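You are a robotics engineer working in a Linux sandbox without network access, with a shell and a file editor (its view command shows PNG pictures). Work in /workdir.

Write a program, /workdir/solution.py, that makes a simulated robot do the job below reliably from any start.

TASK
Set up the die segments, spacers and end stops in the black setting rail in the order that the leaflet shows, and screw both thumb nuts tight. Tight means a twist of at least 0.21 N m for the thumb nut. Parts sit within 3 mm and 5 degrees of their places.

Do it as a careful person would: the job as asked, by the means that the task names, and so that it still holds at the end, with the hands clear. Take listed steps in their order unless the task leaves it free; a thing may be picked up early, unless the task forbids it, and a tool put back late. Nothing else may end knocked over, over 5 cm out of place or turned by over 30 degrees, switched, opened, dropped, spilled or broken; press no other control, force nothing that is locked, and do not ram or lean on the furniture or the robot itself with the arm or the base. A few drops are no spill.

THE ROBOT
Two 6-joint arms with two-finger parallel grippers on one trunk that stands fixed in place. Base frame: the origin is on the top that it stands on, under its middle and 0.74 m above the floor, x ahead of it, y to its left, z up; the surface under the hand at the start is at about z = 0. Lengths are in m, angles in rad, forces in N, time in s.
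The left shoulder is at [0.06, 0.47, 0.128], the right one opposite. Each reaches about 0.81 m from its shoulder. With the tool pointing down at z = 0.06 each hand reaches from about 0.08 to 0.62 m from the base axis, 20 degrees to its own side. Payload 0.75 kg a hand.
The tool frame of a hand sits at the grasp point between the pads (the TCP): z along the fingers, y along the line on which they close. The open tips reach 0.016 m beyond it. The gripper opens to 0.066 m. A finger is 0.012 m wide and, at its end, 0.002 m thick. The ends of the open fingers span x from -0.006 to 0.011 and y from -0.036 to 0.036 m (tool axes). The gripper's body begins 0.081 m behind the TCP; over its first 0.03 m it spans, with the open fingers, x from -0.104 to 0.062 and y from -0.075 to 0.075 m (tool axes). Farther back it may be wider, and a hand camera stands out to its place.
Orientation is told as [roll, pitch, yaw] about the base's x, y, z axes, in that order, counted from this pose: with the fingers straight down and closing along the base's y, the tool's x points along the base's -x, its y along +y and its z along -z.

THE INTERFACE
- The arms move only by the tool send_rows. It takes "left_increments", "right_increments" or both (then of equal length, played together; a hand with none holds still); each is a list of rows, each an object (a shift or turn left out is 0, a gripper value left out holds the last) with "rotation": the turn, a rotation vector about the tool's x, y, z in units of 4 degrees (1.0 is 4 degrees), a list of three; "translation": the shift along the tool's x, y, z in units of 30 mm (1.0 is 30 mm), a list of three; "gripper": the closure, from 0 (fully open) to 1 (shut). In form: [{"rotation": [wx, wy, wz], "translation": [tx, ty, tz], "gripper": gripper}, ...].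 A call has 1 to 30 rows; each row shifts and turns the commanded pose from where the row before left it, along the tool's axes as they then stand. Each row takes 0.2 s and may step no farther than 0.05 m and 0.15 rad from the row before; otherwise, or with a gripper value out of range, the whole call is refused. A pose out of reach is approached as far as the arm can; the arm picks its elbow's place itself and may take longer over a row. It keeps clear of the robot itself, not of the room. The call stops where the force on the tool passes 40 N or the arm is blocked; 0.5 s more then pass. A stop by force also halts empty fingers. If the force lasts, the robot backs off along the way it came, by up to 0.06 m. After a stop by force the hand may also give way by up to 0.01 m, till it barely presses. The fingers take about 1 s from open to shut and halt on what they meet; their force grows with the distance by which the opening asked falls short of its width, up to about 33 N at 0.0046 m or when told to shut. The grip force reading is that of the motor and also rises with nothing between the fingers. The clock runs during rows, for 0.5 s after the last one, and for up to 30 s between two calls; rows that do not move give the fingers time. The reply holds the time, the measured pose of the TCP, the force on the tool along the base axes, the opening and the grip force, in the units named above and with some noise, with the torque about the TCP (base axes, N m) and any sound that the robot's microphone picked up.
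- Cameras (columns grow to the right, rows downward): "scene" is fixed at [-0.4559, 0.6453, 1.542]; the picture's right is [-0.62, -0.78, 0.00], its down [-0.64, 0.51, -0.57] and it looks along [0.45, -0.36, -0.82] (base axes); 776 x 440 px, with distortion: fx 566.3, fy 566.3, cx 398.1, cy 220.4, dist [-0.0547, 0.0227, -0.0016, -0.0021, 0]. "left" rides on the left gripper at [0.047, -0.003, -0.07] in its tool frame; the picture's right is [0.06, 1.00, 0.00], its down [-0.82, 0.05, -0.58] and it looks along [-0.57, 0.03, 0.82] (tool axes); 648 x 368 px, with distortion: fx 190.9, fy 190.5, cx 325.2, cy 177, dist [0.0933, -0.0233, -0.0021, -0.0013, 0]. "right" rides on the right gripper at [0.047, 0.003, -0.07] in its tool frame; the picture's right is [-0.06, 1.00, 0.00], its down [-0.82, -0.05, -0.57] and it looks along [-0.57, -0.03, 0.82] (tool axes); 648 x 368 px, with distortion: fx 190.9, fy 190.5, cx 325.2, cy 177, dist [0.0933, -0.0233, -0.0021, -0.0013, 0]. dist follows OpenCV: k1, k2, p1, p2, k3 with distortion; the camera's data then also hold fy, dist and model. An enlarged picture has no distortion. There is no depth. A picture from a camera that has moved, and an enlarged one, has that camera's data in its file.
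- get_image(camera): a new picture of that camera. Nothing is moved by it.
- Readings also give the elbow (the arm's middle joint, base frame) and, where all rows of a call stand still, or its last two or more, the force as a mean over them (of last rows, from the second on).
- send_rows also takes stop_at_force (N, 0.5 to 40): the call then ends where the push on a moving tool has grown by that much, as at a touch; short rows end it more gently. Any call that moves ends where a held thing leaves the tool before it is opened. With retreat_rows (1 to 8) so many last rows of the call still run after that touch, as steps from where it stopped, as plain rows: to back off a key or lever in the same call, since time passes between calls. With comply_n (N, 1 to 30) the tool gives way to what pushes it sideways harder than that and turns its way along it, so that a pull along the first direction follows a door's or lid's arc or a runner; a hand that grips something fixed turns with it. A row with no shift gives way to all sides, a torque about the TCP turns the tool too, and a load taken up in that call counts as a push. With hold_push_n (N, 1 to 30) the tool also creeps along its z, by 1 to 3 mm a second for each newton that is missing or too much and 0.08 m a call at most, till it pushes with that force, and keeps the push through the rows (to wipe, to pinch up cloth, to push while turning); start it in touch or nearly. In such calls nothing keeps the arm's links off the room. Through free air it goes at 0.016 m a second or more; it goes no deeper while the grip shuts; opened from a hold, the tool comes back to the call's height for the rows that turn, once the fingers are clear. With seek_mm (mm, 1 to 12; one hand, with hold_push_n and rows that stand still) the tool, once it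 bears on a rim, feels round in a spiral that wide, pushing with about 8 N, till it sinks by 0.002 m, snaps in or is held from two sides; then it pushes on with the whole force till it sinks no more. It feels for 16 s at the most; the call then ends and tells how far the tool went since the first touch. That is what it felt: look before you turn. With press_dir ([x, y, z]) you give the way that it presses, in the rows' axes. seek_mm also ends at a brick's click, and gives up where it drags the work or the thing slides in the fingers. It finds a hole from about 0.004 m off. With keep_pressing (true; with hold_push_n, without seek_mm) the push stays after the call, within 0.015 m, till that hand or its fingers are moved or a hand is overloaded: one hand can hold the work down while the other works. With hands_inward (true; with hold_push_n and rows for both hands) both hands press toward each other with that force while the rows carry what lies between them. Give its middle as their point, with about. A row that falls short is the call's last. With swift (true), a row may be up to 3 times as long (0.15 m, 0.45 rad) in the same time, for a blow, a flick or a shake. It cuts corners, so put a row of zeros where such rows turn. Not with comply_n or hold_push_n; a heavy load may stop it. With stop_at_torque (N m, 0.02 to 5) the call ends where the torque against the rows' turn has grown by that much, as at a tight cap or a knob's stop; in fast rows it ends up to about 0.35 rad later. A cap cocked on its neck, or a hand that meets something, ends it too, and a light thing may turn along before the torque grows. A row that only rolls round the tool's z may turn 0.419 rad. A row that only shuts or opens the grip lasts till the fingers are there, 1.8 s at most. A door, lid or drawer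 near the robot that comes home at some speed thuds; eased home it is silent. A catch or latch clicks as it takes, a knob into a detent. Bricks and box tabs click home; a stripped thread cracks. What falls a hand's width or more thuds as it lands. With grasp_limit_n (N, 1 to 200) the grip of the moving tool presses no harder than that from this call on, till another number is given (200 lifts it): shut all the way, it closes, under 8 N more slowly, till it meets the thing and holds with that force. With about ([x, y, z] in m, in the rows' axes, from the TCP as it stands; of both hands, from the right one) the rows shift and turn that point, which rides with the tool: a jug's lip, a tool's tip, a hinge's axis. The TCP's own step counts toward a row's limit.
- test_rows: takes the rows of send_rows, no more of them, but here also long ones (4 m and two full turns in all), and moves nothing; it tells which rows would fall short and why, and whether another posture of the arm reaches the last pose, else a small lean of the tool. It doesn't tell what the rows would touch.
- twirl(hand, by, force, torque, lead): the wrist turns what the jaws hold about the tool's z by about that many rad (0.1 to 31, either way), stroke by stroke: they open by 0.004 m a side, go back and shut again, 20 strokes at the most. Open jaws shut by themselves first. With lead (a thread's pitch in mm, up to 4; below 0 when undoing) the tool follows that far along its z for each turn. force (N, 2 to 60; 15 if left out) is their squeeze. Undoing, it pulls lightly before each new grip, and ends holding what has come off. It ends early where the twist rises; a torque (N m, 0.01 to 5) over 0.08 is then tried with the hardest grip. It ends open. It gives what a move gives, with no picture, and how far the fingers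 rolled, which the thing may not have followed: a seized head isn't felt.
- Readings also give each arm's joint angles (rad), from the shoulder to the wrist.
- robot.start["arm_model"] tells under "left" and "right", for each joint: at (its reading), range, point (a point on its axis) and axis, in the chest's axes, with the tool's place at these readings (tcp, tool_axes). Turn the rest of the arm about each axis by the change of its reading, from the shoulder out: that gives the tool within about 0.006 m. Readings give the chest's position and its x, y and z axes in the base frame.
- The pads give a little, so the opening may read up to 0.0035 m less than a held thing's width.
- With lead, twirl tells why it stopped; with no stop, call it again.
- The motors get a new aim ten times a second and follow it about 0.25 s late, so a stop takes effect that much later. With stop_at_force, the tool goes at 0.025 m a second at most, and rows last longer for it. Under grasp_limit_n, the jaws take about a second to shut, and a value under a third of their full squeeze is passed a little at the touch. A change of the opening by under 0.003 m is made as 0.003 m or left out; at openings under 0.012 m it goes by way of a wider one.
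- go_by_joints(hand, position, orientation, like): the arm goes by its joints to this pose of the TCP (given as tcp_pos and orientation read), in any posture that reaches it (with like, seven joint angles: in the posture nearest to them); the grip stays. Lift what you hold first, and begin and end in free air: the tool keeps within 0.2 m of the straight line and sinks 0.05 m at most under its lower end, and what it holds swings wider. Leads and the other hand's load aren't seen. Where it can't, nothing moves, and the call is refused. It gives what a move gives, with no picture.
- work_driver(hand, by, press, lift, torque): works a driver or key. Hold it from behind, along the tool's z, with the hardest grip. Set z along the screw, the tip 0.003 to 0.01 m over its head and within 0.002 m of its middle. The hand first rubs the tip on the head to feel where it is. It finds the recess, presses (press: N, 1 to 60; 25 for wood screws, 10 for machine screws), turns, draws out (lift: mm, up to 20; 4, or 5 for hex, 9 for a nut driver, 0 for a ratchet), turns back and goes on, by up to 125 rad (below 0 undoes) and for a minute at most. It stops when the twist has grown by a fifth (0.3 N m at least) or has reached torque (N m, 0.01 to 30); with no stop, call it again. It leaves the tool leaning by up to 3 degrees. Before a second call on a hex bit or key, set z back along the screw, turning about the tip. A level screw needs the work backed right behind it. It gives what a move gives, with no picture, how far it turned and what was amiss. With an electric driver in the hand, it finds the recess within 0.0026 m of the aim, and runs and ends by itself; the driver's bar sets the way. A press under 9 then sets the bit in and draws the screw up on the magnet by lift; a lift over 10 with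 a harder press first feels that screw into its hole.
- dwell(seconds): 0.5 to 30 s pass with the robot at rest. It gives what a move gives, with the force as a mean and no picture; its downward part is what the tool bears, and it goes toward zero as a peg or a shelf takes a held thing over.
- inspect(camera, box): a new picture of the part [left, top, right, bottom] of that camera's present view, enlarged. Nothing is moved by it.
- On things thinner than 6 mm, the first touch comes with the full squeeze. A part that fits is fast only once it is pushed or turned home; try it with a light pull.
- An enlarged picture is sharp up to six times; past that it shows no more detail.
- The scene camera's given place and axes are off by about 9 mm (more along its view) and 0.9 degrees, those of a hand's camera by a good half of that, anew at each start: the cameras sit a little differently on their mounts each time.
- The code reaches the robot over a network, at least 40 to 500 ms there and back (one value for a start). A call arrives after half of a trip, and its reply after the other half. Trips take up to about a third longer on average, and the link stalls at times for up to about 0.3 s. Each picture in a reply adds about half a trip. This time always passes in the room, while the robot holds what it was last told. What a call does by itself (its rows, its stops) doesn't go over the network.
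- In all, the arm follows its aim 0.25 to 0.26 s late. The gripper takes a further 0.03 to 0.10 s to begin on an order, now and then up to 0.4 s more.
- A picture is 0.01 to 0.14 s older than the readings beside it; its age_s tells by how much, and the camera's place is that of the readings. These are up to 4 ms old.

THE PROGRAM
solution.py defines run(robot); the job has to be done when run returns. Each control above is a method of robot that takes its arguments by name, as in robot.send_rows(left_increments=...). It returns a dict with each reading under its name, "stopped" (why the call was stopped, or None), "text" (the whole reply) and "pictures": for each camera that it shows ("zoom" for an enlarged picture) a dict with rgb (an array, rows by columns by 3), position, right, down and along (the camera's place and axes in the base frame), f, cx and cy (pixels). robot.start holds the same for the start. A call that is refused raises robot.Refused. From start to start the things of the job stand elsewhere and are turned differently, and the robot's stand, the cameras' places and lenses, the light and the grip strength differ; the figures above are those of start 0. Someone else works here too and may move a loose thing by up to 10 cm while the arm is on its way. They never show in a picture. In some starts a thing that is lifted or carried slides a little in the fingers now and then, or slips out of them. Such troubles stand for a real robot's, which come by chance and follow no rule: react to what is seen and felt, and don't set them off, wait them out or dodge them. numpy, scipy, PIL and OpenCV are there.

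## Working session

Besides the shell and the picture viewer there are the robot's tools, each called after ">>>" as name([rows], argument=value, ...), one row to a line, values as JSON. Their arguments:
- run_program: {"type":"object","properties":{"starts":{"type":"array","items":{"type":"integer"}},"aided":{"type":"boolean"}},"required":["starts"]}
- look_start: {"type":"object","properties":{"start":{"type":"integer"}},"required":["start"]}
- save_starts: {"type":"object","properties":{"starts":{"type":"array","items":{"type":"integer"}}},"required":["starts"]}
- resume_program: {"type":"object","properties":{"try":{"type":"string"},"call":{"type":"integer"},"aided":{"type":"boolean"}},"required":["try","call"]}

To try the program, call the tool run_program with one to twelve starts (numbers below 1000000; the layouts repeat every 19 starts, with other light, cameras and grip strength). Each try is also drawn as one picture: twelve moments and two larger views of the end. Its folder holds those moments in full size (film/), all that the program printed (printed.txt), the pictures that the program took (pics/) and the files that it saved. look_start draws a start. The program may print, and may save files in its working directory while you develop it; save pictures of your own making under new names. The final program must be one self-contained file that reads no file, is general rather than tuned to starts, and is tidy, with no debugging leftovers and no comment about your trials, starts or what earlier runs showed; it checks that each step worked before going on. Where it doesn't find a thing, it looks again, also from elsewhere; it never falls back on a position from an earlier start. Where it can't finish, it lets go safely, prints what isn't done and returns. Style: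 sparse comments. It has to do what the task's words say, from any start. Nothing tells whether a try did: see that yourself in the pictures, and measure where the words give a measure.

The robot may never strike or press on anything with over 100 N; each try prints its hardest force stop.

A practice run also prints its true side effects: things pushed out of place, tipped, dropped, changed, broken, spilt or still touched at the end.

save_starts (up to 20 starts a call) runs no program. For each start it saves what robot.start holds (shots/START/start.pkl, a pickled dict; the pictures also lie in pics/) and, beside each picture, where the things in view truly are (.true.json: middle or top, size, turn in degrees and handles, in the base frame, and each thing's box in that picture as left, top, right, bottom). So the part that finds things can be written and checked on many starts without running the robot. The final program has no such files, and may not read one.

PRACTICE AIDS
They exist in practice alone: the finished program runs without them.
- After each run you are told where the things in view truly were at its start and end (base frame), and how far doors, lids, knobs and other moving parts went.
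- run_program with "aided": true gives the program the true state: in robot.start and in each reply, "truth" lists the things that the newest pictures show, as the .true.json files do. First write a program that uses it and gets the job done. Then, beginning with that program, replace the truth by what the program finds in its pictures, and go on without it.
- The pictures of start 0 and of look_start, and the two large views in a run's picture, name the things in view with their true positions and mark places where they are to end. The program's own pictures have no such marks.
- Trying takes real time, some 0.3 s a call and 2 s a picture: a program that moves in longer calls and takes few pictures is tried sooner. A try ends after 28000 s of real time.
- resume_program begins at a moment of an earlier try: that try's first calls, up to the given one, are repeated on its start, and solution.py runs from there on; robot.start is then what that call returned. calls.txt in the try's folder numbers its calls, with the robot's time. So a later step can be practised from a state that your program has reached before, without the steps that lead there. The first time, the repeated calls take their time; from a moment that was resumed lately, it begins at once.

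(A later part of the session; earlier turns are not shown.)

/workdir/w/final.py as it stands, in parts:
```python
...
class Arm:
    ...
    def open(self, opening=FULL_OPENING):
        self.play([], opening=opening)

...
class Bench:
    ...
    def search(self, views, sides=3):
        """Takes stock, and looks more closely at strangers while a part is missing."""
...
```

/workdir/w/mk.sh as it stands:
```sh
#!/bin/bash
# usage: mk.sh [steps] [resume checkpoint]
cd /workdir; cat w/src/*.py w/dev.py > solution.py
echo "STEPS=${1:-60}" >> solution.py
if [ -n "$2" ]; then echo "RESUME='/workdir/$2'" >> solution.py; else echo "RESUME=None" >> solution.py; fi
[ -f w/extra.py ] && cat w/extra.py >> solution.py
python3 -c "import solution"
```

View /workdir/runs/065_start559/film.png

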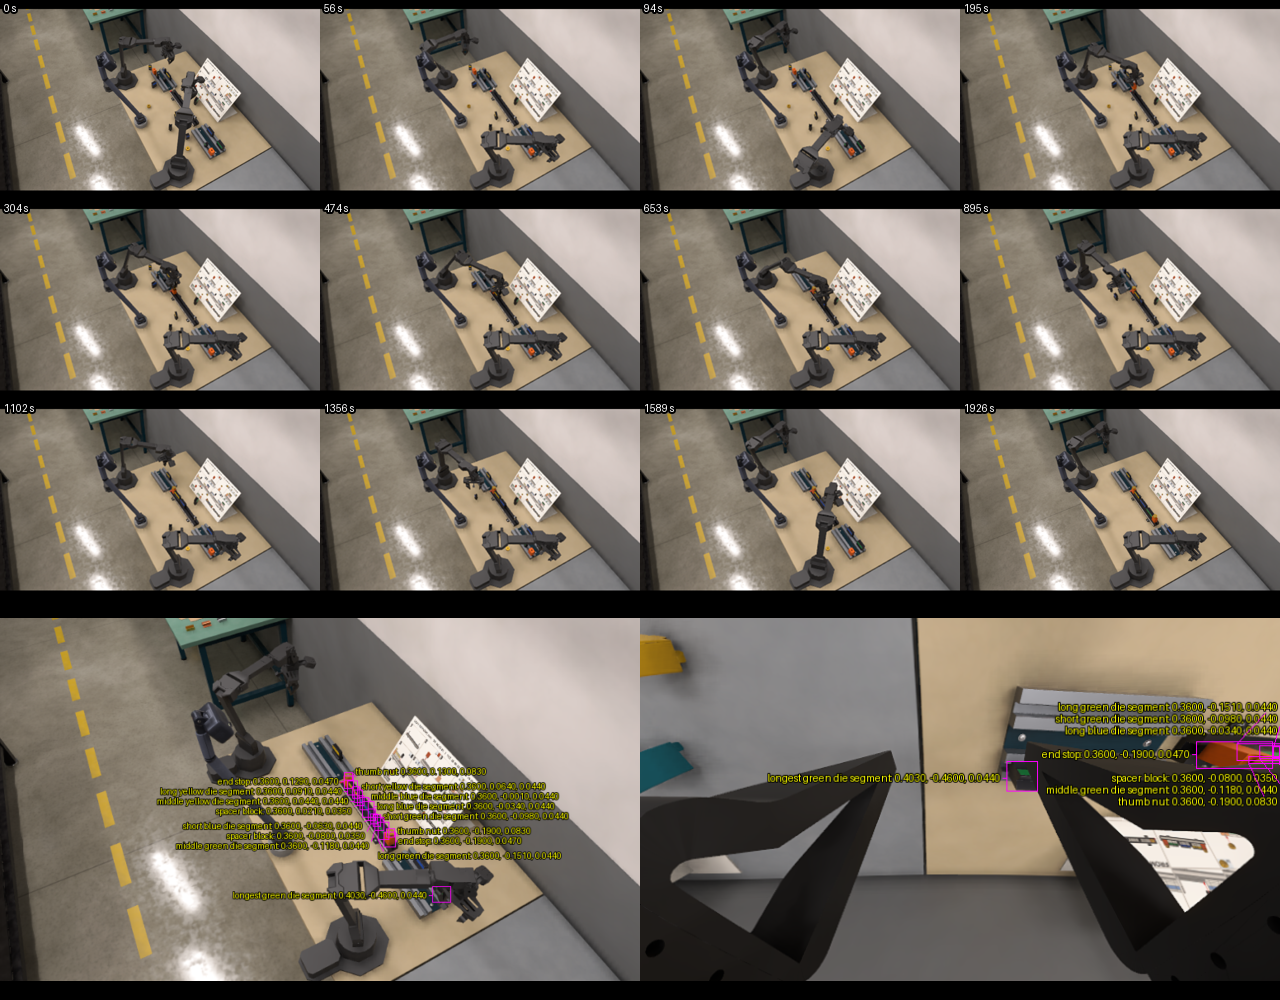

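```bash
cd /workdir && cat w/dev.py && w/mk.sh 15
```

```text
# ================================================================ development only
import pickle, time, traceback, os
np.set_printoptions(suppress=True,linewidth=200,precision=1,legacy='1.25')
DEV=dict(n=0,t=0.,f=None,t0=time.time(),on=False)
def log(*a):
    s=f"{DEV['n']:4} {DEV['t']:5.0f} "+' '.join(f'{x:.2f}' if isinstance(x,float) else ' '.join(str(x).split()).replace('[ ','[').replace(' ]',']') if not isinstance(x,str) else x for x in a)
    if DEV['on']:
        with open('log.txt','a') as f: f.write(s+'\n')
    else: print(s)
class _P(pickle.Pickler):
    def persistent_id(s,o):
        if isinstance(o,Shape):
            if o.name=='fingers': return ('f',float(np.round(2*(o.corners[0][0,1]+.15),3)))
            return ('s',_shapes().index(o))
        if o is DEV.get('robot',s): return ('r',)
        if isinstance(o,type) and globals().get(o.__name__) is o and o.__module__==Shape.__module__: return ('c',o.__name__)
class _U(pickle.Unpickler):
    def persistent_load(s,p):
        return {'f':lambda:make_fingers(p[1]),'s':lambda:_shapes()[p[1]],'r':lambda:DEV.get('robot'),'c':lambda:globals()[p[1]]}[p[0]]()
def _shapes(): return PARTS+[RAIL.shape,RACKS[0].shape,RACKS[1].shape,LEAFLET,POST,PEDESTAL,STRANGER,UPPER_LINK,LOWER_LINK,PALM,FIXTURE]
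def dump(o,f):
    with open(f,'wb') as h: _P(h).dump(o)
def undump(f): return _U(open(f,'rb')).load()
def log_call(arm,control,args,r):
    DEV['n']+=1; DEV['t']=r.get('time',DEV['t'])
    if r.get('stopped') or 'out of reach' in r['text']: log('  STOP',control,r['stopped'],r['text'][:200].replace('\n',' | '))
    for l in r['text'].split('\n'):
        if 'sound' in l.lower() or 'heard' in l.lower(): log('  SOUND',l)
    if r.get('truth'): DEV['truth']=r['truth']
    with open('calls.log','a') as f: f.write(f"{DEV['n']} {DEV['t']} {arm.side} {control} {np.round(arm.tool[:3,3],2).tolist()} q {np.round(arm.q,4).tolist()} c {np.round(unchain(inv(arm.shoulder)@arm.command),4).tolist()} w {arm.opening:.1f} {r.get(arm.side+'_gripper_force')} F {arm.force.tolist()}\n")
def log_view(arm,v):
    v.n=DEV['n']; DEV['W']=arm.cal.base@inv(arm.shoulder); d=dict(v.__dict__); d['rgb']=cv2.imencode('.jpg',v.rgb,[cv2.IMWRITE_JPEG_QUALITY,99,cv2.IMWRITE_JPEG_SAMPLING_FACTOR,cv2.IMWRITE_JPEG_SAMPLING_FACTOR_444])[1]
    d['valid']=None if v.valid is None else np.packbits(v.valid); d['tool']=arm.cal.tool(v.q); d['held']=arm.held; d['side']=arm.side
    dump(d,f'v{v.n:04}.pk')
def load_view(f):
    v=View.__new__(View); v.__dict__=undump(f); v.rgb=cv2.imdecode(v.rgb,1)
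    if v.valid is not None: v.valid=np.unpackbits(v.valid).reshape(v.rgb.shape[:2]).astype(bool)
    return v
def overlay(v,bodies,others=(),gamma=.65):
    im=(255*(v.rgb[...,::-1]/255.)**gamma).astype(np.uint8).copy()
    for b,col in zip(bodies,((0,255,255),(255,0,255),(255,255,0))):
        for u in edge_points(v,b,others,5)[1]: cv2.circle(im,(int(round(u[0])),int(round(u[1]))),int(v.valid is None and b is bodies[0]),col,-1)
    return im[::-1,::-1]
def log_fit(kind,fit,guess,views,others,tool=np.eye(4)):
    R=tool[:3,:3]
    log('   ',kind,fit.shape.name[:9],'n',fit.count,'sup',float(fit.support),'moved',(fit.middle-guess.middle)@R,rotvec(fit.T@inv(guess.T))@R/DEG,'at',fit.middle)
    if DEV['on']:
        cv2.imwrite(f'o{views[0].n:04}_{kind}.jpg',overlay(views[0],[fit],others))
        dump(dict(fit=Body(fit.shape,fit.T),guess=Body(guess.shape,guess.T),others=[Body(b.shape,b.T) for b in others],views=[v.n for v in views]),f'f{views[0].n:04}_{kind}.pk')
def log_identify(m,views,best,leaning):
    if best is None: return log('    identify none',m,leaning)
    riv=max([g.merit for g in best.fits if g.shape is not best.shape or norm(g.middle-best.middle)>3],default=0); del best.fits
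    log('    identify',best.shape.name[:9],best.middle,'up',best.T[:3,2],'sup',float(best.support),'paint',float(best.paint),'merit',int(best.merit),'rival',float(riv/best.merit),leaning)
def log_rail(job,arm):
    v=arm.photo(); o=job.parts+[Body(arm.held.shape,arm.tool@arm.held.T,1)]; p=(arm.tool@arm.held.T)[:3,3]
    f=Fit(RAIL.shape,np.eye(4),[v],o,[2]*3+[.01]*3,(3,1.5,.8),p)
    log('    rail n',f.count,'sup',float(f.support),at(f.T,p)-p,rotvec(f.T)/DEG); cv2.imwrite(f'o{v.n:04}_rail.jpg',overlay(v,[f],o))
def checkpoint(job):
    DEV['steps']=DEV.get('steps',0)+1
    if DEV['steps']>STEPS: raise Failed('steps')
    dump(job,f"c{DEV['n']:04}.pk"); log('CHECKPOINT real',int(time.time()-DEV['t0']),'cpu',int(time.process_time()))
def run(robot):
    DEV.update(robot=robot,on=True); cv2.setNumThreads(1)
    try:
        if RESUME:
            job=undump(RESUME); DEV['n']=int(RESUME[-7:-3])
            for a in job.arms:
                a.note(robot.start)
                if norm(apart(a.read,a.command)[:3])>25 or norm(apart(a.read,a.command)[3:])>.1: a.command=a.read
        else:
            job=Job(robot); succeeds(job.explore,3)
        succeeds(job.work,1); succeeds(job.wind_up,3)
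        log('END', [place.shape.name for place in job.unfinished()])
    except Exception:
        log(traceback.format_exc())
    print('\n'*3000)
```

>>> run_program(starts=[559], aided=true)

```text
start 559: the program ran to its end; ended at 967 s after 527 calls; force stops 0; side effects: none; picture: runs/066_start559/film.png
truly, at the start (base frame, m): end stop middle [0.318, 0.412, 0.047], turned -90.0 degrees; long yellow die segment middle [0.26, -0.085, 0.031], turned -109.0 degrees; short yellow die segment middle [0.317, 0.349, 0.044], turned -90.0 degrees; middle yellow die segment middle [0.314, 0.495, 0.031], turned 139.0 degrees; spacer block middle [0.356, 0.295, 0.028], turned 3.0 degrees; middle blue die segment middle [0.241, -0.284, 0.031], turned -6.0 degrees; long blue die segment middle [0.252, 0.286, 0.031], turned 12.0 degrees; short blue die segment middle [0.402, 0.371, 0.044], turned -90.0 degrees; spacer block middle [0.235, -0.215, 0.022], turned 151.0 degrees; short green die segment middle [0.317, -0.408, 0.044], turned -90.0 degrees; middle green die segment middle [0.171, -0.158, 0.031], turned -122.0 degrees; long green die segment middle [0.471, -0.038, 0.031], turned -147.0 degrees; end stop middle [0.318, -0.472, 0.047], turned -90.0 degrees; thumb nut middle [0.119, 0.111, 0.009], turned -54.0 degrees; thumb nut middle [0.2, -0.359, 0.009], turned 28.0 degrees; longest yellow die segment middle [0.402, 0.302, 0.044], turned -90.0 degrees
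truly, at the end (base frame, m): end stop middle [0.36, 0.129, 0.047], turned -90.0 degrees; long yellow die segment middle [0.36, 0.091, 0.044], turned 90.0 degrees; short yellow die segment middle [0.36, 0.064, 0.044], turned -90.0 degrees; middle yellow die segment middle [0.36, 0.044, 0.044], turned 90.0 degrees; spacer block middle [0.36, 0.021, 0.035], turned 90.0 degrees; middle blue die segment middle [0.36, -0.001, 0.044], turned -90.0 degrees; long blue die segment middle [0.36, -0.034, 0.044], turned -90.0 degrees; short blue die segment middle [0.36, -0.062, 0.044], turned 91.0 degrees; spacer block middle [0.36, -0.079, 0.035], turned -89.0 degrees; short green die segment middle [0.36, -0.098, 0.044], turned -90.0 degrees; middle green die segment middle [0.36, -0.118, 0.044], turned 90.0 degrees; long green die segment middle [0.471, -0.038, 0.031], turned -147.0 degrees; end stop middle [0.318, -0.472, 0.047], turned -90.0 degrees; thumb nut middle [0.36, 0.13, 0.083], turned -73.0 degrees; thumb nut middle [0.2, -0.359, 0.009], turned 28.0 degrees; longest green die segment middle [0.403, -0.46, 0.044], turned -90.0 degrees
```

```bash
cd /workdir && cp w/final_064.py solution.py; ls runs | tail -2; ls runs/066_start559/*.txt; grep -E 'FILL|TROUBLE|PLACED|picking' runs/066_start559/log.txt | cut -c1-160
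```

```text
065_start563
066_start559
runs/066_start559/calls.txt
runs/066_start559/log.txt
runs/066_start559/printed.txt
  53   120 FILL end stop [-159.8 0. 20.] from [-442.4 -42.3 47.4] up [0. 0. 1.]
  53   120   picking left cost 0.78 grip z [0. 0. -1.] y [0. 1. 0.]
  78   190   PLACED end stop [-1. 0.3 -0.]
  78   190 FILL thumb nut [-159.8 0. 74.] from [-141.3 -241.7 8.9] up [-0. 0. 1.]
  78   190   picking left cost 1.44 grip z [0. 0. -1.] y [0. 1. 0.]
 105   231   PLACED thumb nut [-0.3 0.2 -0.3]
 105   231 FILL thumb nut [-159.8 0. 74.] from [-160. 0.1 90.7] up [0. -0. 1.]
 168   359 FILL yellow 40 mm die segment [-121.5 0. 13.] from [55.1 -100.1 30.6] up [-0. -0. 1.]
 168   359   picking left cost 1.50 grip z [-0.2 0. -1.] y [0. 1. 0.]
 195   403   PLACED yellow 40 mm die segment [-1. 0.1 -0.2]
 195   403 FILL yellow 15 mm die segment [-93.7 0. 13.] from [-378.9 -42.6 43.5] up [0. -0. 1.]
 195   403   picking left cost 1.43 grip z [0. 0. -1.] y [0. 1. 0.]
 220   442   PLACED yellow 15 mm die segment [0.6 -0.3 -0.]
 220   442 FILL yellow 25 mm die segment [-73.4 0. 13.] from [-525.3 -46. 30.8] up [0. -0. 1.]
 220   442   picking left cost 1.32 grip z [0. 0. -1.] y [0. 1. 0.]
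 248   489   PLACED yellow 25 mm die segment [0.6 -0.1 -0.3]
 248   489 FILL spacer [-50.6 0. 13.] from [-324.6 -3.8 27.3] up [-0. -0. 1.]
 248   489   picking left cost 1.72 grip z [0. 0. -1.] y [0. 1. 0.]
 279   537   PLACED spacer [-1. 0.6 0.1]
 279   537 FILL blue 25 mm die segment [-27.8 0. 13.] from [254.1 -119. 30.8] up [-0. -0. 1.]
 279   537   picking right cost 1.48 grip z [-0.2 0. -1.] y [0. 1. 0.]
 308   586   PLACED blue 25 mm die segment [-0.6 0.1 -0.4]
 308   586 FILL blue 40 mm die segment [5. 0. 13.] from [-316. -108. 30.7] up [0. 0. 1.]
 308   586   picking left cost 2.06 grip z [-0.2 0. -1.] y [0. 1. 0.]
 368   682 TROUBLE the blue 40 mm die segment does not go in
 383   716 FILL blue 40 mm die segment [5. 0. 13.] from [-201.1 -153.6 31.3] up [0. 0. 1.]
 383   716   picking left cost 1.97 grip z [-0.2 0. -1.] y [0. 1. 0.]
 414   772   PLACED blue 40 mm die segment [-1.7 0.3 -0.1]
 414   772 FILL blue 15 mm die segment [32.8 0. 13.] from [-401.3 42.6 43.7] up [0. -0. 1.]
 414   772   picking left cost 2.83 grip z [-0.3 0. -0.9] y [0. 1. 0.]
 442   823   PLACED blue 15 mm die segment [0.8 -0.2 -0.2]
 442   823 FILL spacer [50.6 0. 13.] from [185.1 -125.1 22.] up [0. -0. 1.]
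 442   823   picking right cost 1.33 grip z [0. 0. -1.] y [0. 1. 0.]
 472   875   PLACED spacer [0.6 0.3 -0.1]
 472   875 FILL green 15 mm die segment [68.4 0. 13.] from [378.7 -42.6 43.6] up [-0. -0. 1.]
 472   875   picking right cost 1.85 grip z [0. 0. -1.] y [-0. -1. 0.]
 498   916   PLACED green 15 mm die segment [0.1 -0.3 -0.7]
 498   916 FILL green 25 mm die segment [88.7 0. 13.] from [127.8 -189.3 30.7] up [0. 0. 1.]
 498   916   picking right cost 1.18 grip z [0. 0. -1.] y [0. 1. 0.]
 525   960   PLACED green 25 mm die segment [-1.1 -0.3 -0.2]
 525   960 TROUBLE steps
```

```bash
cd /workdir && awk '$1>=316 && $1<=442' runs/066_start559/log.txt | grep -v identify | cut -c1-135
```

```text
 316   603     settle [0.3 -0.6 -0.6] [-0. -0. -0.2] [-2. 1.3 1.3 -0.7 -1.9 2.] [0.6 0. 3.8]
 317   605   gripped 19.60 20.00
 319   608     held blue 40 m n 211 sup 0.90 moved [-0. -0.5 0.3] [1.1 0.1 0.5] at [-317.9 -109.2 139.7]
 319   608   to [5.3 0. 13.] [0. 0. 1.] True
 322   614     held blue 40 m n 220 sup 0.96 moved [-0.7 -0.4 -0.] [0.7 -1. 0.1] at [7.2 1.6 116.]
 322   614     settle [3.3 -3.2 0.3] [-0.7 -1.1 -0.4] [1.7 -8.8 18.2 -21.9 -17.6 8.9] [-10.1 14.3 -8.2]
 323   616     settle [-0.1 -0.4 4.1] [0.1 -0.4 -0.] [0.3 -10.9 7.4 -1.6 -3. 0.5] [9.6 -13.1 -0.5]
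 324   618     settle [1.5 1.5 3.4] [0.5 -0.3 0.4] [-1.6 -3.4 -4.5 5.8 -2.7 -8.7] [8.4 -12.3 2.]
 325   619     settle [-0.4 -1.5 2.8] [-0.2 0.1 0.] [-1.1 -3.1 -3.8 -1. 9.9 -3.4] [8.2 -12.7 -4.]
 326   620     settle [0.2 -1. 1.2] [-0.1 0. -0.1] [-1.2 -1.6 -1. -1. 3.3 -0.4] [0.3 0.3 -7.8]
 327   622     dip [-0.5 0.6 -0.4] [0. 0. -2.] [-1.2 1.8 -2.1]
 328   624     dip [-0.2 0.7 -0.4] [0.3 -0.4 -4.4] [6. -8.3 5.3]
 329   626     dip [-0.2 0.6 -0.5] [0.4 -0.8 -4.9] [3.7 -3.6 8.4]
 330   627     dip [-0.1 0.6 -0.5] [0.6 -1.1 -5.5] [4. -4.8 10.9]
 332   629     held blue 40 m n 218 sup 0.94 moved [-0. -0.2 -0.1] [0.2 -0.3 -0.1] at [10. 0.3 74.]
 333   631     settle [1.9 0.6 -0.2] [0. -0.6 -0.2] [1.3 -0.1 2.3 -5.9 -9.8 6.4] [6. -8.3 -1.3]
 334   632     settle [1.2 0.3 -0.2] [0.1 -0.2 -0.1] [-0.7 0.6 0.2 -0.4 -5.2 2.3] [2.1 -3.7 -2.2]
 335   633     settle [-0.3 0.6 -0.1] [0.2 0.1 0.3] [-0.7 -0.6 1.1 4.2 -1.5 -6.1] [-0.6 1.3 -2.8]
 336   635     dip [1. 0.2 1.] [0. 0. -2.] [2.6 -3.9 -1.2]
 337   637     dip [-0.2 1. -0.2] [-0.6 -0.1 -3.] [9. -11.4 3.3]
 338   638     dip [0.7 0.6 -0.3] [-0.5 -0.7 -4.7] [8. -9.9 6.6]
 339   640     dip [0.5 0.5 -0.3] [-0.9 -1.1 -5.3] [7.7 -9.4 4.6]
 341   642     held blue 40 m n 215 sup 0.95 moved [-0.1 -0. 0.] [-0. -0.5 -0.1] at [10.6 -0.8 74.4]
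 342   644     settle [-0.4 -0.1 -1.5] [0.2 -0.3 -0.] [0.3 -9.3 22.7 -0.9 -19.2 4.] [9.8 -13.9 -2.2]
 343   646     dip [0.6 -0. -0.] [0. 0. -2.] [9.9 -14.8 -0.6]
 344   648     dip [1.1 0.1 -0.3] [-0.4 0. -4.] [6.5 -8.8 7.8]
 345   649     dip [1.3 0.1 -0.4] [-1.1 -0. -4.8] [-4.1 4.5 1.6]
 346   651     dip [0.9 0.1 -0.4] [-1.8 -0.1 -5.4] [-2.3 0.4 5.]
 348   652     held blue 40 m n 219 sup 0.95 moved [0.1 -0.1 0.1] [0.1 0.4 -0.2] at [9. -0.7 68.8]
 349   654     settle [0.1 0.7 -2.3] [0.1 0.1 0.1] [-0.4 1.9 3.9 2.7 -6.6 -1.] [-8.1 11.9 -5.7]
 350   656     settle [-0.4 0.3 2.9] [0.3 -0.1 0.1] [-0.7 -6.5 2.6 3.6 0.3 -2.6] [0.4 -1.9 0.7]
 351   657     settle [1.6 1. 2.9] [0.4 -0.5 0.1] [-1. -5.4 1.5 2.1 -7.3 -1.8] [0.8 -1. -7.]
 352   658     settle [1.4 -0.1 2.1] [0.2 -0.4 -0.2] [-0.5 -4.9 3.2 -2.2 -5.9 4.9] [9.5 -11. -3.5]
 353   660     dip [1.1 1.2 -0.8] [0. 0. -2.] [11.3 -14.2 -2.1]
 354   661     dip [0.3 3.2 -2.9] [-0.7 -0.7 -4.8] [11.6 -13.7 1.1]
 355   663     dip [-0.2 3.4 -3.1] [-0.8 -2.6 -7.4] [11.7 -12.5 1.]
 356   665     dip [-5.5 2.9 -7.8] [-0.7 -3. -8.1] [-2.8 8.6 -4.1]
 358   667     held blue 40 m n 214 sup 0.95 moved [-0.5 0.1 -0.1] [-0.1 -1.5 0.] at [10.8 -1.6 72.]
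 359   669     settle [-0.2 -0.1 -1.8] [-0.1 -0.3 -0.2] [2. -3.1 12.7 -5.5 -11.4 7.3] [10.8 -15.4 -2.7]
 360   670     settle [-0. -0.3 -1.3] [0.1 0.1 -0.] [-1.5 0.9 2.2 2.5 -2.3 -1.4] [10. -14.2 -2.5]
 361   672     dip [0.4 0.6 -0.4] [0. 0. -2.] [5.2 -6.6 6.]
 362   674     dip [1.4 0.8 -0.7] [-0.2 -0.4 -4.4] [6.3 -7.8 10.3]
 363   675     dip [1.2 0.8 -0.7] [-1. -0.8 -5.2] [9.3 -10.9 10.5]
 364   677     dip [1.2 0.8 -0.6] [-1.8 -1.3 -5.7] [9.4 -12.5 9.1]
 365   679     dip [-1.1 -0.4 -0.4] [-2.5 -1.8 -5.6] [-0.1 0.5 4.4]
 366   681     dip [-0.8 -0.3 -0.4] [-1.8 -1.6 -5.4] [-1.5 1. 5.]
 368   682     held blue 40 m n 219 sup 0.95 moved [0.3 -0.1 -0.1] [0.1 0.3 -0.1] at [9. -0.9 67.6]
 368   682 TROUBLE the blue 40 mm die segment does not go in
 368   682 CHECKPOINT real 455 cpu 60
 383   716   stock 18 missing [] strangers []
 383   716 CHECKPOINT real 477 cpu 63
 383   716 FILL blue 40 mm die segment [5. 0. 13.] from [-201.1 -153.6 31.3] up [0. 0. 1.]
 383   716   picking left cost 1.97 grip z [-0.2 0. -1.] y [0. 1. 0.]
 388   726     refit blue 40 m n 203 sup 0.89 moved [-0.2 -0.5 -0.6] [-0.1 0.3 -0.4] at [-201.3 -154.2 30.7]
 388   726     settle [-0.2 -0.7 -3.4] [-0. 0.4 -0.5] [-4.2 8.2 2.5 3.7 -3.8 1.9] [0.2 -0.3 3.]
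 389   729     settle [-0.3 0.1 0.3] [0.2 -0.1 -0.2] [-1. -3.1 3.1 2.9 -2.9 1.3] [0.4 -0.1 3.1]
 390   731   gripped 19.60 20.00
 392   733     held blue 40 m n 225 sup 0.88 moved [1.2 -0.3 -1.2] [0.2 0.3 0.2] at [-201.5 -155.3 141.1]
 392   733   to [5.3 0. 13.] [0. 0. 1.] True
 395   742     held blue 40 m n 209 sup 0.94 moved [-0.5 -0.5 -0.1] [1. -0.9 0.2] at [8.3 -0.9 116.9]
 395   742     settle [2.2 -1.4 -0.7] [-1. -1.1 0.] [7.1 -3.8 12.4 -26. -13.6 5.2] [-2.4 6.3 -2.9]
 396   744     settle [0.7 -0.7 4.9] [-0.1 -0.6 0.1] [1.3 -9.6 3.2 -6.9 -1.9 -1.6] [4. -7.2 -5.3]
 397   746     settle [-0.3 0.3 3.2] [0.3 0. -0.2] [-1. -0.7 -9.5 4. 8.5 2.6] [5.9 -8.9 -3.8]
 398   748     settle [0.8 -0.1 -2.8] [0. 0. 0.4] [-1.7 3.2 3.3 1.6 -7.5 -8.1] [2.9 -2.7 -0.6]
 399   749     settle [-0.4 -0.6 -2.] [-0.1 0.2 0.1] [-0.8 2.4 1.6 0.6 -0.1 -2.1] [6.1 -6.5 8.7]
 400   750     settle [-0.5 -0.6 -2.] [-0.1 0.3 0.1] [-1.2 4.1 -1.8 1.9 3.2 -3.3] [-2.4 2.8 1.6]
 401   752     dip [-2.2 3.7 -2.] [0. 0. -2.] [-0.8 3.6 -2.6]
 402   754     dip [-1.8 3.7 -2.5] [1.3 -2.2 -6.] [3. 0.4 -0.8]
 403   756     dip [-0.6 3.5 -3.3] [2.4 -3. -7.] [2.5 0.4 -0.2]
 404   758     dip [-0.4 3.6 -7.4] [2.8 -3. -8.3] [-4.7 11.7 -3.8]
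 406   761     settle [-2. -3.6 -5.4] 0.00
 407   763     settle [-1.8 -3.5 -5.2] -0.81
 408   764     settle [-1.6 -3.4 -5.2] -1.53
 409   766     settle [1. -3.6 -5.] -2.16
 410   767     settle [1.1 -3.6 -5.] -1.76
 411   769     settle [1.1 -3.5 -4.9] -1.34
 414   772     refit blue 40 m n 196 sup 0.96 moved [-0.6 0.3 -0.1] [-0.3 0. 0.2] at [3.7 0.3 43.4]
 414   772   PLACED blue 40 mm die segment [-1.7 0.3 -0.1]
 414   772 CHECKPOINT real 510 cpu 64
 414   772 FILL blue 15 mm die segment [32.8 0. 13.] from [-401.3 42.6 43.7] up [0. -0. 1.]
 414   772   picking left cost 2.83 grip z [-0.3 0. -0.9] y [0. 1. 0.]
 420   785     refit blue 15 m n 123 sup 0.93 moved [-0.1 -0. 0.2] [-0.5 -0.1 -0.1] at [-401.4 42.5 43.8]
 420   785     settle [-1.5 -0.4 -5.6] [-1.1 0.5 0.2] [4. 19. -3.7 -2.1 5. 2.4] [1.5 0.4 3.6]
 421   787     settle [-1.8 1.2 1.7] [0.2 0.1 -0.3] [3.2 -3.6 -0.6 5.2 0.2 5.9] [-7.5 2.2 -0.9]
 422   788     settle [0. 0.1 0.1] [0.2 0.1 0.1] [-1.5 -0.4 0.9 2.9 -1. -5.7] [2.1 -1.9 -3.9]
 423   790     settle [0.6 0.1 -2.2] [0.1 -0.4 -0.2] [1.3 0.4 5.6 -3.6 -12.7 3.6] [0. -0.3 2.5]
 424   792     settle [-0.2 0.1 -1.] [0.2 0.1 -0.2] [-1.4 -0.4 4.8 4.9 -7. -1.9] [2.9 -1.8 1.]
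 425   793   gripped 19.20 20.00
 427   796     held blue 15 m n 128 sup 0.99 moved [1.5 -0.3 0.9] [0.2 -0.3 0.1] at [-401.4 42.2 141.6]
 427   796   to [33. 0. 13.] [0. 0. 1.] True
 430   805     held blue 15 m n 126 sup 0.98 moved [-0.3 -0.4 -0.3] [0.5 -0.4 0.1] at [36.6 -1. 112.5]
 430   805     settle [1.2 -0.9 3.4] [-0.4 -0.6 0.] [2.5 -3.9 -1.3 -12.2 0.2 1.5] [10. -15.5 0.5]
 431   807     settle [0.7 -1.7 -2.6] [-0. -0.1 -0.] [-2.9 -3.1 14.5 -1. -12.2 0.4] [-1.2 1.3 -5.7]
 432   808     settle [0. -1.5 -3.4] [-0.1 0.1 -0.1] [-1.4 -1.7 14.2 -2.3 -9.8 3.1] [9.9 -13.2 0.7]
 433   810     settle [-0.8 -0.5 -4.3] [-0.1 0.3 -0.3] [0.3 5.7 2.5 -0.9 -1.1 6.2] [1.6 -0.5 2.4]
 434   811     settle [0. -0. 0.3] [-0.2 0.2 -0.2] [0.9 5.8 -12.4 -1.3 12.3 1.1] [0.6 -1.2 2.1]
 435   813     dip [0.6 0.2 -0.6] [0. 0. -2.] [-0.2 0.8 5.2]
 436   815     dip [1.3 0.9 -1.1] [-0.4 -0.1 -4.6] [1.3 -2.5 6.1]
 437   816     dip [-0.1 3. -4.3] [-1.2 -0.7 -5.6] [6.5 -8. 0.]
 439   820     settle [-1. -3.5 -0.4] 0.00
 442   823     refit blue 15 m n 106 sup 0.98 moved [-0.2 -0.2 -0.2] [-1. -0.1 0.1] at [33.8 -0.2 43.3]
 442   823   PLACED blue 15 mm die segment [0.8 -0.2 -0.2]
 442   823 CHECKPOINT real 540 cpu 64
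 442   823 FILL spacer [50.6 0. 13.] from [185.1 -125.1 22.] up [0. -0. 1.]
 442   823   picking right cost 1.33 grip z [0. 0. -1.] y [0. 1. 0.]
```

```bash
cd /workdir && cat > w/u1.py <<'E'
import re,glob,sys,numpy as np
for f in sorted(glob.glob('/workdir/runs/*/log.txt')):
    n=int(f.split('/')[-2][:3])
    if n<int(sys.argv[1]): continue
    out=[];side='?';last=None;x=0;nd=0
    for l in open(f):
        if 'FILL' in l: x=float(re.search(r'\[(\S+)',l).group(1)); last=None; nd=0
        if 'picking' in l: side=l.split('picking')[1].split()[0][0]
        if ' dip ' in l and '[0. 0. -2.]' in l: nd+=1
        m=re.search(r'settle \[(\S+) (\S+) (\S+)\] \S+$',l)
        if m: last=float(m.group(2))
        if 'PLACED' in l and last is not None: out.append(f"{side}{x:.0f}:{-last:+.1f}"+'*'*(nd-1))
        if 'does not go in' in l: out.append('NOGO')
    if len(out)>5: print(f.split('/')[-2][:3],f.split('/')[-2][9:],' '.join(out))
E
python3 w/u1.py 36; awk '$1<=53' runs/066_start559/log.txt | grep -v identify | cut -c1-220 | head -40
```

```text
037 130 NOGO NOGO l-122:-1.8* l-94:-0.1 l-73:-2.1 l-51:-1.7 r-28:+0.9 l5:-2.1 l33:-2.1 r51:+0.7 r68:+0.1 r89:+0.8 r122:+0.2
037 34 l-122:+0.8 l-94:-1.2 l-73:-0.3 l-51:+1.2 r-28:-0.4 r5:-0.2 l33:-0.5 r51:-0.3 r68:-0.8 r89:-0.4 r122:-0.6
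037 36 l-122:+0.1 l-94:-0.2 l-73:-0.5 l-51:-0.0 r-28:-0.2 l5:-1.7 l33:-0.6 r51:+0.1 r68:-0.1 r89:-0.2 r122:-0.3
037 39 l-122:+0.1 l-94:-0.6 l-73:+0.2 l-51:+1.4* r-28:-0.3 l5:+0.1 l33:+1.2* r51:-0.1 r68:+0.4 r89:-0.3 r122:+0.8
037 48 NOGO l-122:-0.5 l-94:-0.2 l-73:-0.3 l-51:+1.0 r-28:+0.4 r5:+0.2 l33:-0.4 r51:+0.5 r68:+0.3 r89:+0.3 r122:+0.3
037 50 l-122:+0.2 l-122:-0.2 l-94:+0.3 l-73:-0.2 l-51:+0.3 r-28:-0.6 r5:+0.0 l33:+1.0 r51:-1.2 r68:-0.5 r89:+0.4 r122:-0.0
037 61 l-122:-0.4 l-94:-0.3 l-73:+0.1 l-51:-0.1 l-28:-0.4 r5:-0.2 l33:-1.0 r51:+0.3 r68:+0.1 r89:+0.5 r122:-0.2
042 38 r5:+0.0 l33:-2.0** r51:+0.4 r68:+0.3 r89:+0.7 r122:+0.2
043 300 l-122:-0.1 l-122:-0.2 l-94:-0.3 l-73:-0.5 l-51:+1.5 r-28:+0.9 r5:-0.8 l33:+1.4 r51:-0.4 r68:+0.5 r89:+0.8 r122:+0.4
043 301 l-122:-0.6 l-94:-0.7 l-73:-0.8 l-51:-0.7 r-28:+0.9 l5:-0.8 l33:-0.3 r51:+0.6 r68:+0.9 r89:+0.2 r122:+0.5
043 302 l-122:+0.0 l-94:-0.1 l-73:+0.3 l-51:+0.1 r-28:+0.1 r5:-0.3 l33:-0.6 r33:+0.5 r51:+0.6 r68:+0.6 r89:+0.6 r122:-0.2 r122:+0.2
043 303 l-122:-1.1 l-94:-0.9 l-73:+0.2 l-51:+0.6 r-28:+0.4 l5:+0.1 l33:+0.1 r51:+0.8 r68:+0.5 r89:+0.1 r122:+0.3
043 304 r-122:-0.4 l-122:+0.1 l-94:-1.8 l-73:-1.4 l-51:-1.9 r-28:-0.6 r5:-0.2 l33:-1.4 r51:-0.0 r68:+0.5 r89:-0.1 r122:-0.3
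043 305 l-122:-0.0 l-94:-1.2 l-73:-1.3 l-51:-1.4 r-28:+0.7 l5:-0.4 l33:-0.1 r51:+0.6 r68:+0.4 r89:+0.2 r122:-0.7
043 306 r-122:-0.2 l-94:+1.2 l-73:+1.4 l-51:+0.6 r-28:+0.4 l5:+0.5 l33:+0.2 r51:-0.2 r68:+0.1 r89:+0.4 r122:+0.2
043 307 r-122:-1.0 l-94:+0.9 l-73:+0.5 l-51:+1.0 r-28:-0.5 l5:+1.0 l33:+0.8 r51:-0.9 r68:-0.4 r89:-0.4 r122:-0.8
044 309 l-122:-1.0 l-94:-0.3 l-73:-0.6 l-51:-1.1 l-51:-0.3 l-51:-0.2 r-28:+0.2 r5:-0.6 l33:-0.8 r51:-0.3 r68:+0.7 r89:+0.6 r122:+1.1
044 310 l-122:+1.0 l-94:+1.2 l-73:+1.4 l-51:+1.4 l-51:+0.4 r-28:-0.5 l5:+1.4 l33:-0.8 l51:-1.0 r68:-0.2 r89:-0.7 r122:-0.4
044 311 l-122:+0.7 l-94:-0.9* l-73:+0.8 l-51:+0.4 r-28:+0.0 l5:+0.6 l33:+1.0 r51:+0.5 r68:-0.4 r89:+0.0 r122:-0.3 r5:+0.3
044 312 l-122:+0.6 l-94:+1.0 l-73:+0.8 l-51:+1.0 r-28:-0.5 l5:+0.9 l33:-0.3 r51:+0.0 r68:+0.3 r89:-0.2 r122:-0.3
044 313 l-122:+1.0 l-94:-0.9 l-73:-0.7 l-51:+0.7 r-28:-0.6 l5:-0.9 l33:-1.1 r51:+0.2 r68:-0.2 r68:+0.3 r89:-0.4 r122:-0.6
044 314 NOGO NOGO NOGO NOGO NOGO NOGO NOGO
044 315 l-122:-0.2 l-94:-0.5 l-73:-0.5 l-51:-1.1 r-28:-0.1 r5:+0.3 r5:+0.1 l33:-0.4 r51:+0.4 r68:+0.7 r89:+0.7 r122:+0.5
046 308 l-122:-0.3 l-94:-1.4 l-94:+0.2 l-73:-0.3 l-51:+0.0 l-28:-0.3 r5:-0.6 l33:+0.3 r51:+1.1 r68:+1.0 r89:+0.4 r122:-0.7
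046 314 l-122:+0.0 l-94:+0.4 l-94:-0.1 l-73:+0.2 l-51:-0.1 r-28:+0.3 r5:-0.1 l33:+0.4 r51:+0.0 r68:-0.2 r89:+0.1 r122:-0.3
046 316 l-122:+0.8 l-94:+0.9 l-73:+1.1 l-73:-0.2 l-51:+0.6 r-28:-0.6 r5:-0.5 l33:+0.2 r51:-0.9 r68:-0.9 r89:-0.3 r122:-0.3
046 317 l-122:-1.3 l-94:-1.3 l-94:-0.1 l-73:-1.5 l-51:-1.6 r-28:+0.4 l5:-1.7 l33:-2.3 r51:+0.6 r68:+0.9 r89:+0.6 r122:-0.2 r89:+0.0 r122:+0.0 r122:+0.3
046 318 l-122:-0.4 l-94:-0.2 l-73:-0.6 l-51:-0.8 r-28:-0.1 l5:-0.5 l33:-0.6 r51:+0.9 r68:-0.2 r89:+0.4 r122:-0.3
046 319 l-122:-1.3 l-122:-0.2 l-94:-1.9 l-73:-1.3 l-51:-2.0 r-28:+1.0 r5:+0.2 l33:+0.8 r51:+0.3 r68:+0.7 r89:+0.2 r122:+0.3
046 320 l-122:-1.5 l-94:-1.7 l-73:-1.5 l-51:-1.9 r-28:+0.2 l5:-1.5 l33:-1.6 r51:+0.5 r68:+0.1 r89:-0.0 r122:+0.4
046 321 l-122:-0.4 l-122:-0.1 l-122:-0.2 l-94:-0.3 l-73:-0.2 l-51:-0.2 l-51:-0.1 r-28:+0.1 l5:+0.4 l33:-0.4 r33:-0.2 r51:-0.5 r68:+0.1 r89:+1.0 r122:+0.4
059 410 l-122:-1.2 l-94:-1.2 l-73:-1.1 l-51:-0.2 r-28:+0.8 r5:+1.1 l33:-0.6 r51:+0.4 r68:+0.9 r89:+0.4 r122:+0.8 l-73:-0.1
059 540 l-122:-1.2 l-94:-1.0 l-73:-0.9 l-51:-0.3 l-51:-0.1 r-28:+0.1 l5:-0.3 r5:+0.1 l33:-0.4 r51:+1.4 r68:+1.5 r89:+1.0 r122:+1.2
059 544 l-122:-0.7 l-94:-1.6 l-73:-0.9 l-73:-0.1 l-73:-0.4 l-51:-0.8 r-28:-0.1 r5:+0.3 l33:-1.3 r51:+0.2 r68:+0.2 r89:+0.5 r122:+0.2 r122:+0.0 r122:+0.1 r122:+0.3
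059 547 l-122:-1.0 l-94:-0.8 l-73:-0.5 l-51:-0.4 r-28:-0.6 r-28:+0.3 r5:+0.7 l33:-1.1 r51:+0.7 r68:-0.6 r89:+0.7 r122:-0.2 r122:+0.1 r122:-0.1 r122:-0.6 r122:-0.0
060 410 l-122:-1.2 l-122:-0.1 l-94:-1.0 l-73:-1.2 l-51:-0.2 r-28:+0.1 r5:+0.4 l33:-0.5 r51:+0.8 r68:+0.6 r89:+0.1 r122:+0.5
060 540 l-122:-0.8 l-94:-1.0 l-73:-0.1 l-73:+0.2 l-51:-1.0 r-28:-0.0 l5:-0.1 l33:+0.3 r51:+1.5 r68:+0.9 r89:+1.1 r122:+1.1
060 544 l-122:-0.8 l-94:-0.8 l-73:-1.2 l-73:-0.1 l-51:-1.0 r-28:+0.1 r5:-0.0 l33:-1.2 r51:-0.1 r68:-0.1 r89:-0.1 r122:-0.0 r122:-0.6
060 547 l-122:-1.0 l-94:-0.4 l-94:-0.5 l-73:-0.3 l-51:-0.9 r-28:-1.1 r5:+1.0 l33:-0.2 r33:+0.4 r51:+0.5 r68:+0.5 r89:-0.6 r122:-0.4
063 410 l-122:-1.2 l-94:-1.1 l-73:-1.2 l-51:-0.9 r-28:+0.5 r-28:+0.3 r5:+0.6 r5:+0.2 l33:+0.5 r51:+0.8 r68:+0.7 r89:+0.5 r122:+0.4
063 540 l-122:-1.2 l-94:-0.4 l-94:-0.1 l-94:-0.2 l-73:-1.2 l-51:-0.2 l-51:+0.1 r-28:-0.2 l5:-1.1 l33:-0.7 r51:+1.1 r68:-0.1 r89:+1.5 r122:+1.0 r68:+0.3
063 544 l-122:-0.8 l-94:-1.2 l-73:-0.9 l-51:-1.3 r-28:+0.4 r5:-0.0 l33:-1.8 r33:-0.0 r51:-0.1 r68:-0.2 r89:+0.3 r122:-0.4
063 547 l-122:-0.9 l-94:-0.1 l-73:-0.3 l-51:-0.8 r-28:-0.2 r5:+1.0 l33:-0.7* r51:+0.9 r68:+0.7 r89:+0.7 r122:-0.1
066 559 l-122:-0.2 l-94:+0.0 l-73:+0.5 l-51:+2.0 r-28:+0.2 NOGO l5:+3.5 l33:+3.5 r51:+0.0 r68:-0.2 r89:+0.2
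  26    56   CAL first left [1.1 0.9 1.8 1. 1.6 0.8 1.1 0.9 1.8 1.1 0.7]
  26    56   CAL left [1.1 1. 1.9 1. 1.6 0.7 1.1 0.9 1.9 1.2 0.8]
  52   114   CAL first right [1.1 0.8 1.6 1. 1. 0.9 1.7 1.3 1.1 0.9 0.8]
  52   114   CAL right [1.1 0.8 1.6 1.1 0.9 0.8 1.8 1.3 1.1 0.8 0.8]
  53   120   stock 18 missing [] strangers [(array([-124.2, 178.2, 49.5]), 108.4962121704101), (array([-285.1, 8.4, 39.3]), 53.47574515790459), (array([382.1, 11. , 32.1]), 34.91377230855847)]
  53   120 CHECKPOINT real 126 cpu 53
  53   120 FILL end stop [-159.8 0. 20.] from [-442.4 -42.3 47.4] up [0. 0. 1.]
  53   120   picking left cost 0.78 grip z [0. 0. -1.] y [0. 1. 0.]
```

```bash
cd /workdir && cat w/src/g_cal.py; ls runs/066_start559/o03[2-6]* runs/066_start559/o041*
```

```text
# ---------------------------------------------------------------- calibration

# Hand poses of the left arm, in the robot's axes: x from the rail, y, z, and roll, pitch, yaw in degrees.
SURVEY = [(-60, 70, 190, -10, -25, -10), (-10, 110, 180, -15, 10, -100), (-150, 90, 180, 0, 15, -70),
          (-130, 230, 150, 10, -20, 15), (20, 230, 190, 0, -15, 40), (-110, 330, 200, -15, 10, 50),
          (-20, 300, 140, 10, 20, -110), (50, 380, 200, 15, 10, -150), (40, 520, 180, -10, -15, -95),
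          (-80, 500, 220, 0, 0, -25)]
PARK = (-40, 590, 230, 0, 0, -10)


def station(arm, rail_x, x, y, z, roll, pitch, yaw):
    """Joint angles for a pose given for the left arm in the robot's axes, mirrored for the right."""
    s = arm.sign
    T = pose((max(rail_x + x, 170), s * y, z), turn(s * roll * DEG, pitch * DEG, s * yaw * DEG) @ DOWN)
    while (q := unchain(inv(arm.shoulder) @ T))[2] < 0.6:
        T = pose(10 * unit(arm.shoulder[:3, 3] - T[:3, 3]) * (1, 1, 0)) @ T
    return q


def finger_photo(arm):
    return arm.photo(at(arm.tool, (0, 0, 12)), 30)


def find_rail(arm):
    """Puts the arm's base roughly into the rail's frame; gives the views that it took of the fingers."""
    arm.cal, finger_views = Calibration(arm.shoulder, arm.cal.mount0), []
    for x, y in ((280, 190), (220, 240), (340, 240), (260, 320)):
        arm.swing(station(arm, 0, x, y, 285, 0, 0, 0))
        finger_views.append(finger_photo(arm))
        arm.find_fingers(finger_views)
        view = arm.photo()
        view.screens = view.screens[:1]
        arm.table = view.table = view.table_colour(view.warm_colour())
        fit = max((fit_fixture(view, T, 0.04) for T in fixture_guesses(view)), key=lambda fit: fit.support)
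        if fit.support > 0.4 and fit.count > 300:
            heading = np.arctan2(fit.T[1, 0], fit.T[0, 0])
            level = turn(z=heading)
            rail = pose((view.eye - level @ at(inv(fit.T), view.eye)) * (1, 1, 0), level)
            arm.cal.rebase(inv(rail) @ arm.shoulder)
            arm.register(view)
            view.screens = view.screens[:1]
            arm.cal.add(view, fit_fixture(view, inv(rail) @ fit.T, 0.012))
            arm.cal.solve()
            return view, finger_views
    raise Failed("the setting rail was not found")


def sight(arm, view, wobble):
    """Adds what a view shows of the rail and the racks to the arm's calibration."""
    arm.register(view)
    view.screens = view.screens[:2]
    fit = fit_fixture(view, np.eye(4), wobble)
    if fit.support > 0.35 and fit.count > 150:
        arm.cal.add(view, fit)


def calibrate(arm):
    """Looks over the arm's half of the table, refining its calibration; gives the views."""
    view, finger_views = find_rail(arm)
    views = [view]
    for number, place in enumerate(SURVEY):
        arm.swing(station(arm, (arm.shoulder @ inv(arm.cal.base))[0, 3], *place))
        views.append(arm.photo())
        sight(arm, views[-1], 0.06 if len(arm.cal.sightings) < 4 else 0.024)
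        arm.cal.solve()
        if number in (2, 5):
            finger_views.append(finger_photo(arm))
    fingers_found = arm.find_fingers(finger_views) > 0.4
    log('  CAL first', arm.side, arm.cal.solve())  #D
    arm.cal.prune()
    arm.cal.sightings.clear()
    for view in views:
        sight(arm, view, 0.012)
    if not (fingers_found and arm.cal.prune()):
        raise Failed(f"the {arm.side} arm could not be calibrated")
    log('  CAL', arm.side, arm.cal.solve())  #D
    arm.park = station(arm, (arm.shoulder @ inv(arm.cal.base))[0, 3], *PARK)
    arm.swing(arm.park)
    return views


runs/066_start559/o0322_held.jpg
runs/066_start559/o0332_held.jpg
runs/066_start559/o0341_held.jpg
runs/066_start559/o0348_held.jpg
runs/066_start559/o0358_held.jpg
runs/066_start559/o0368_held.jpg
runs/066_start559/o0414_refit.jpg
```

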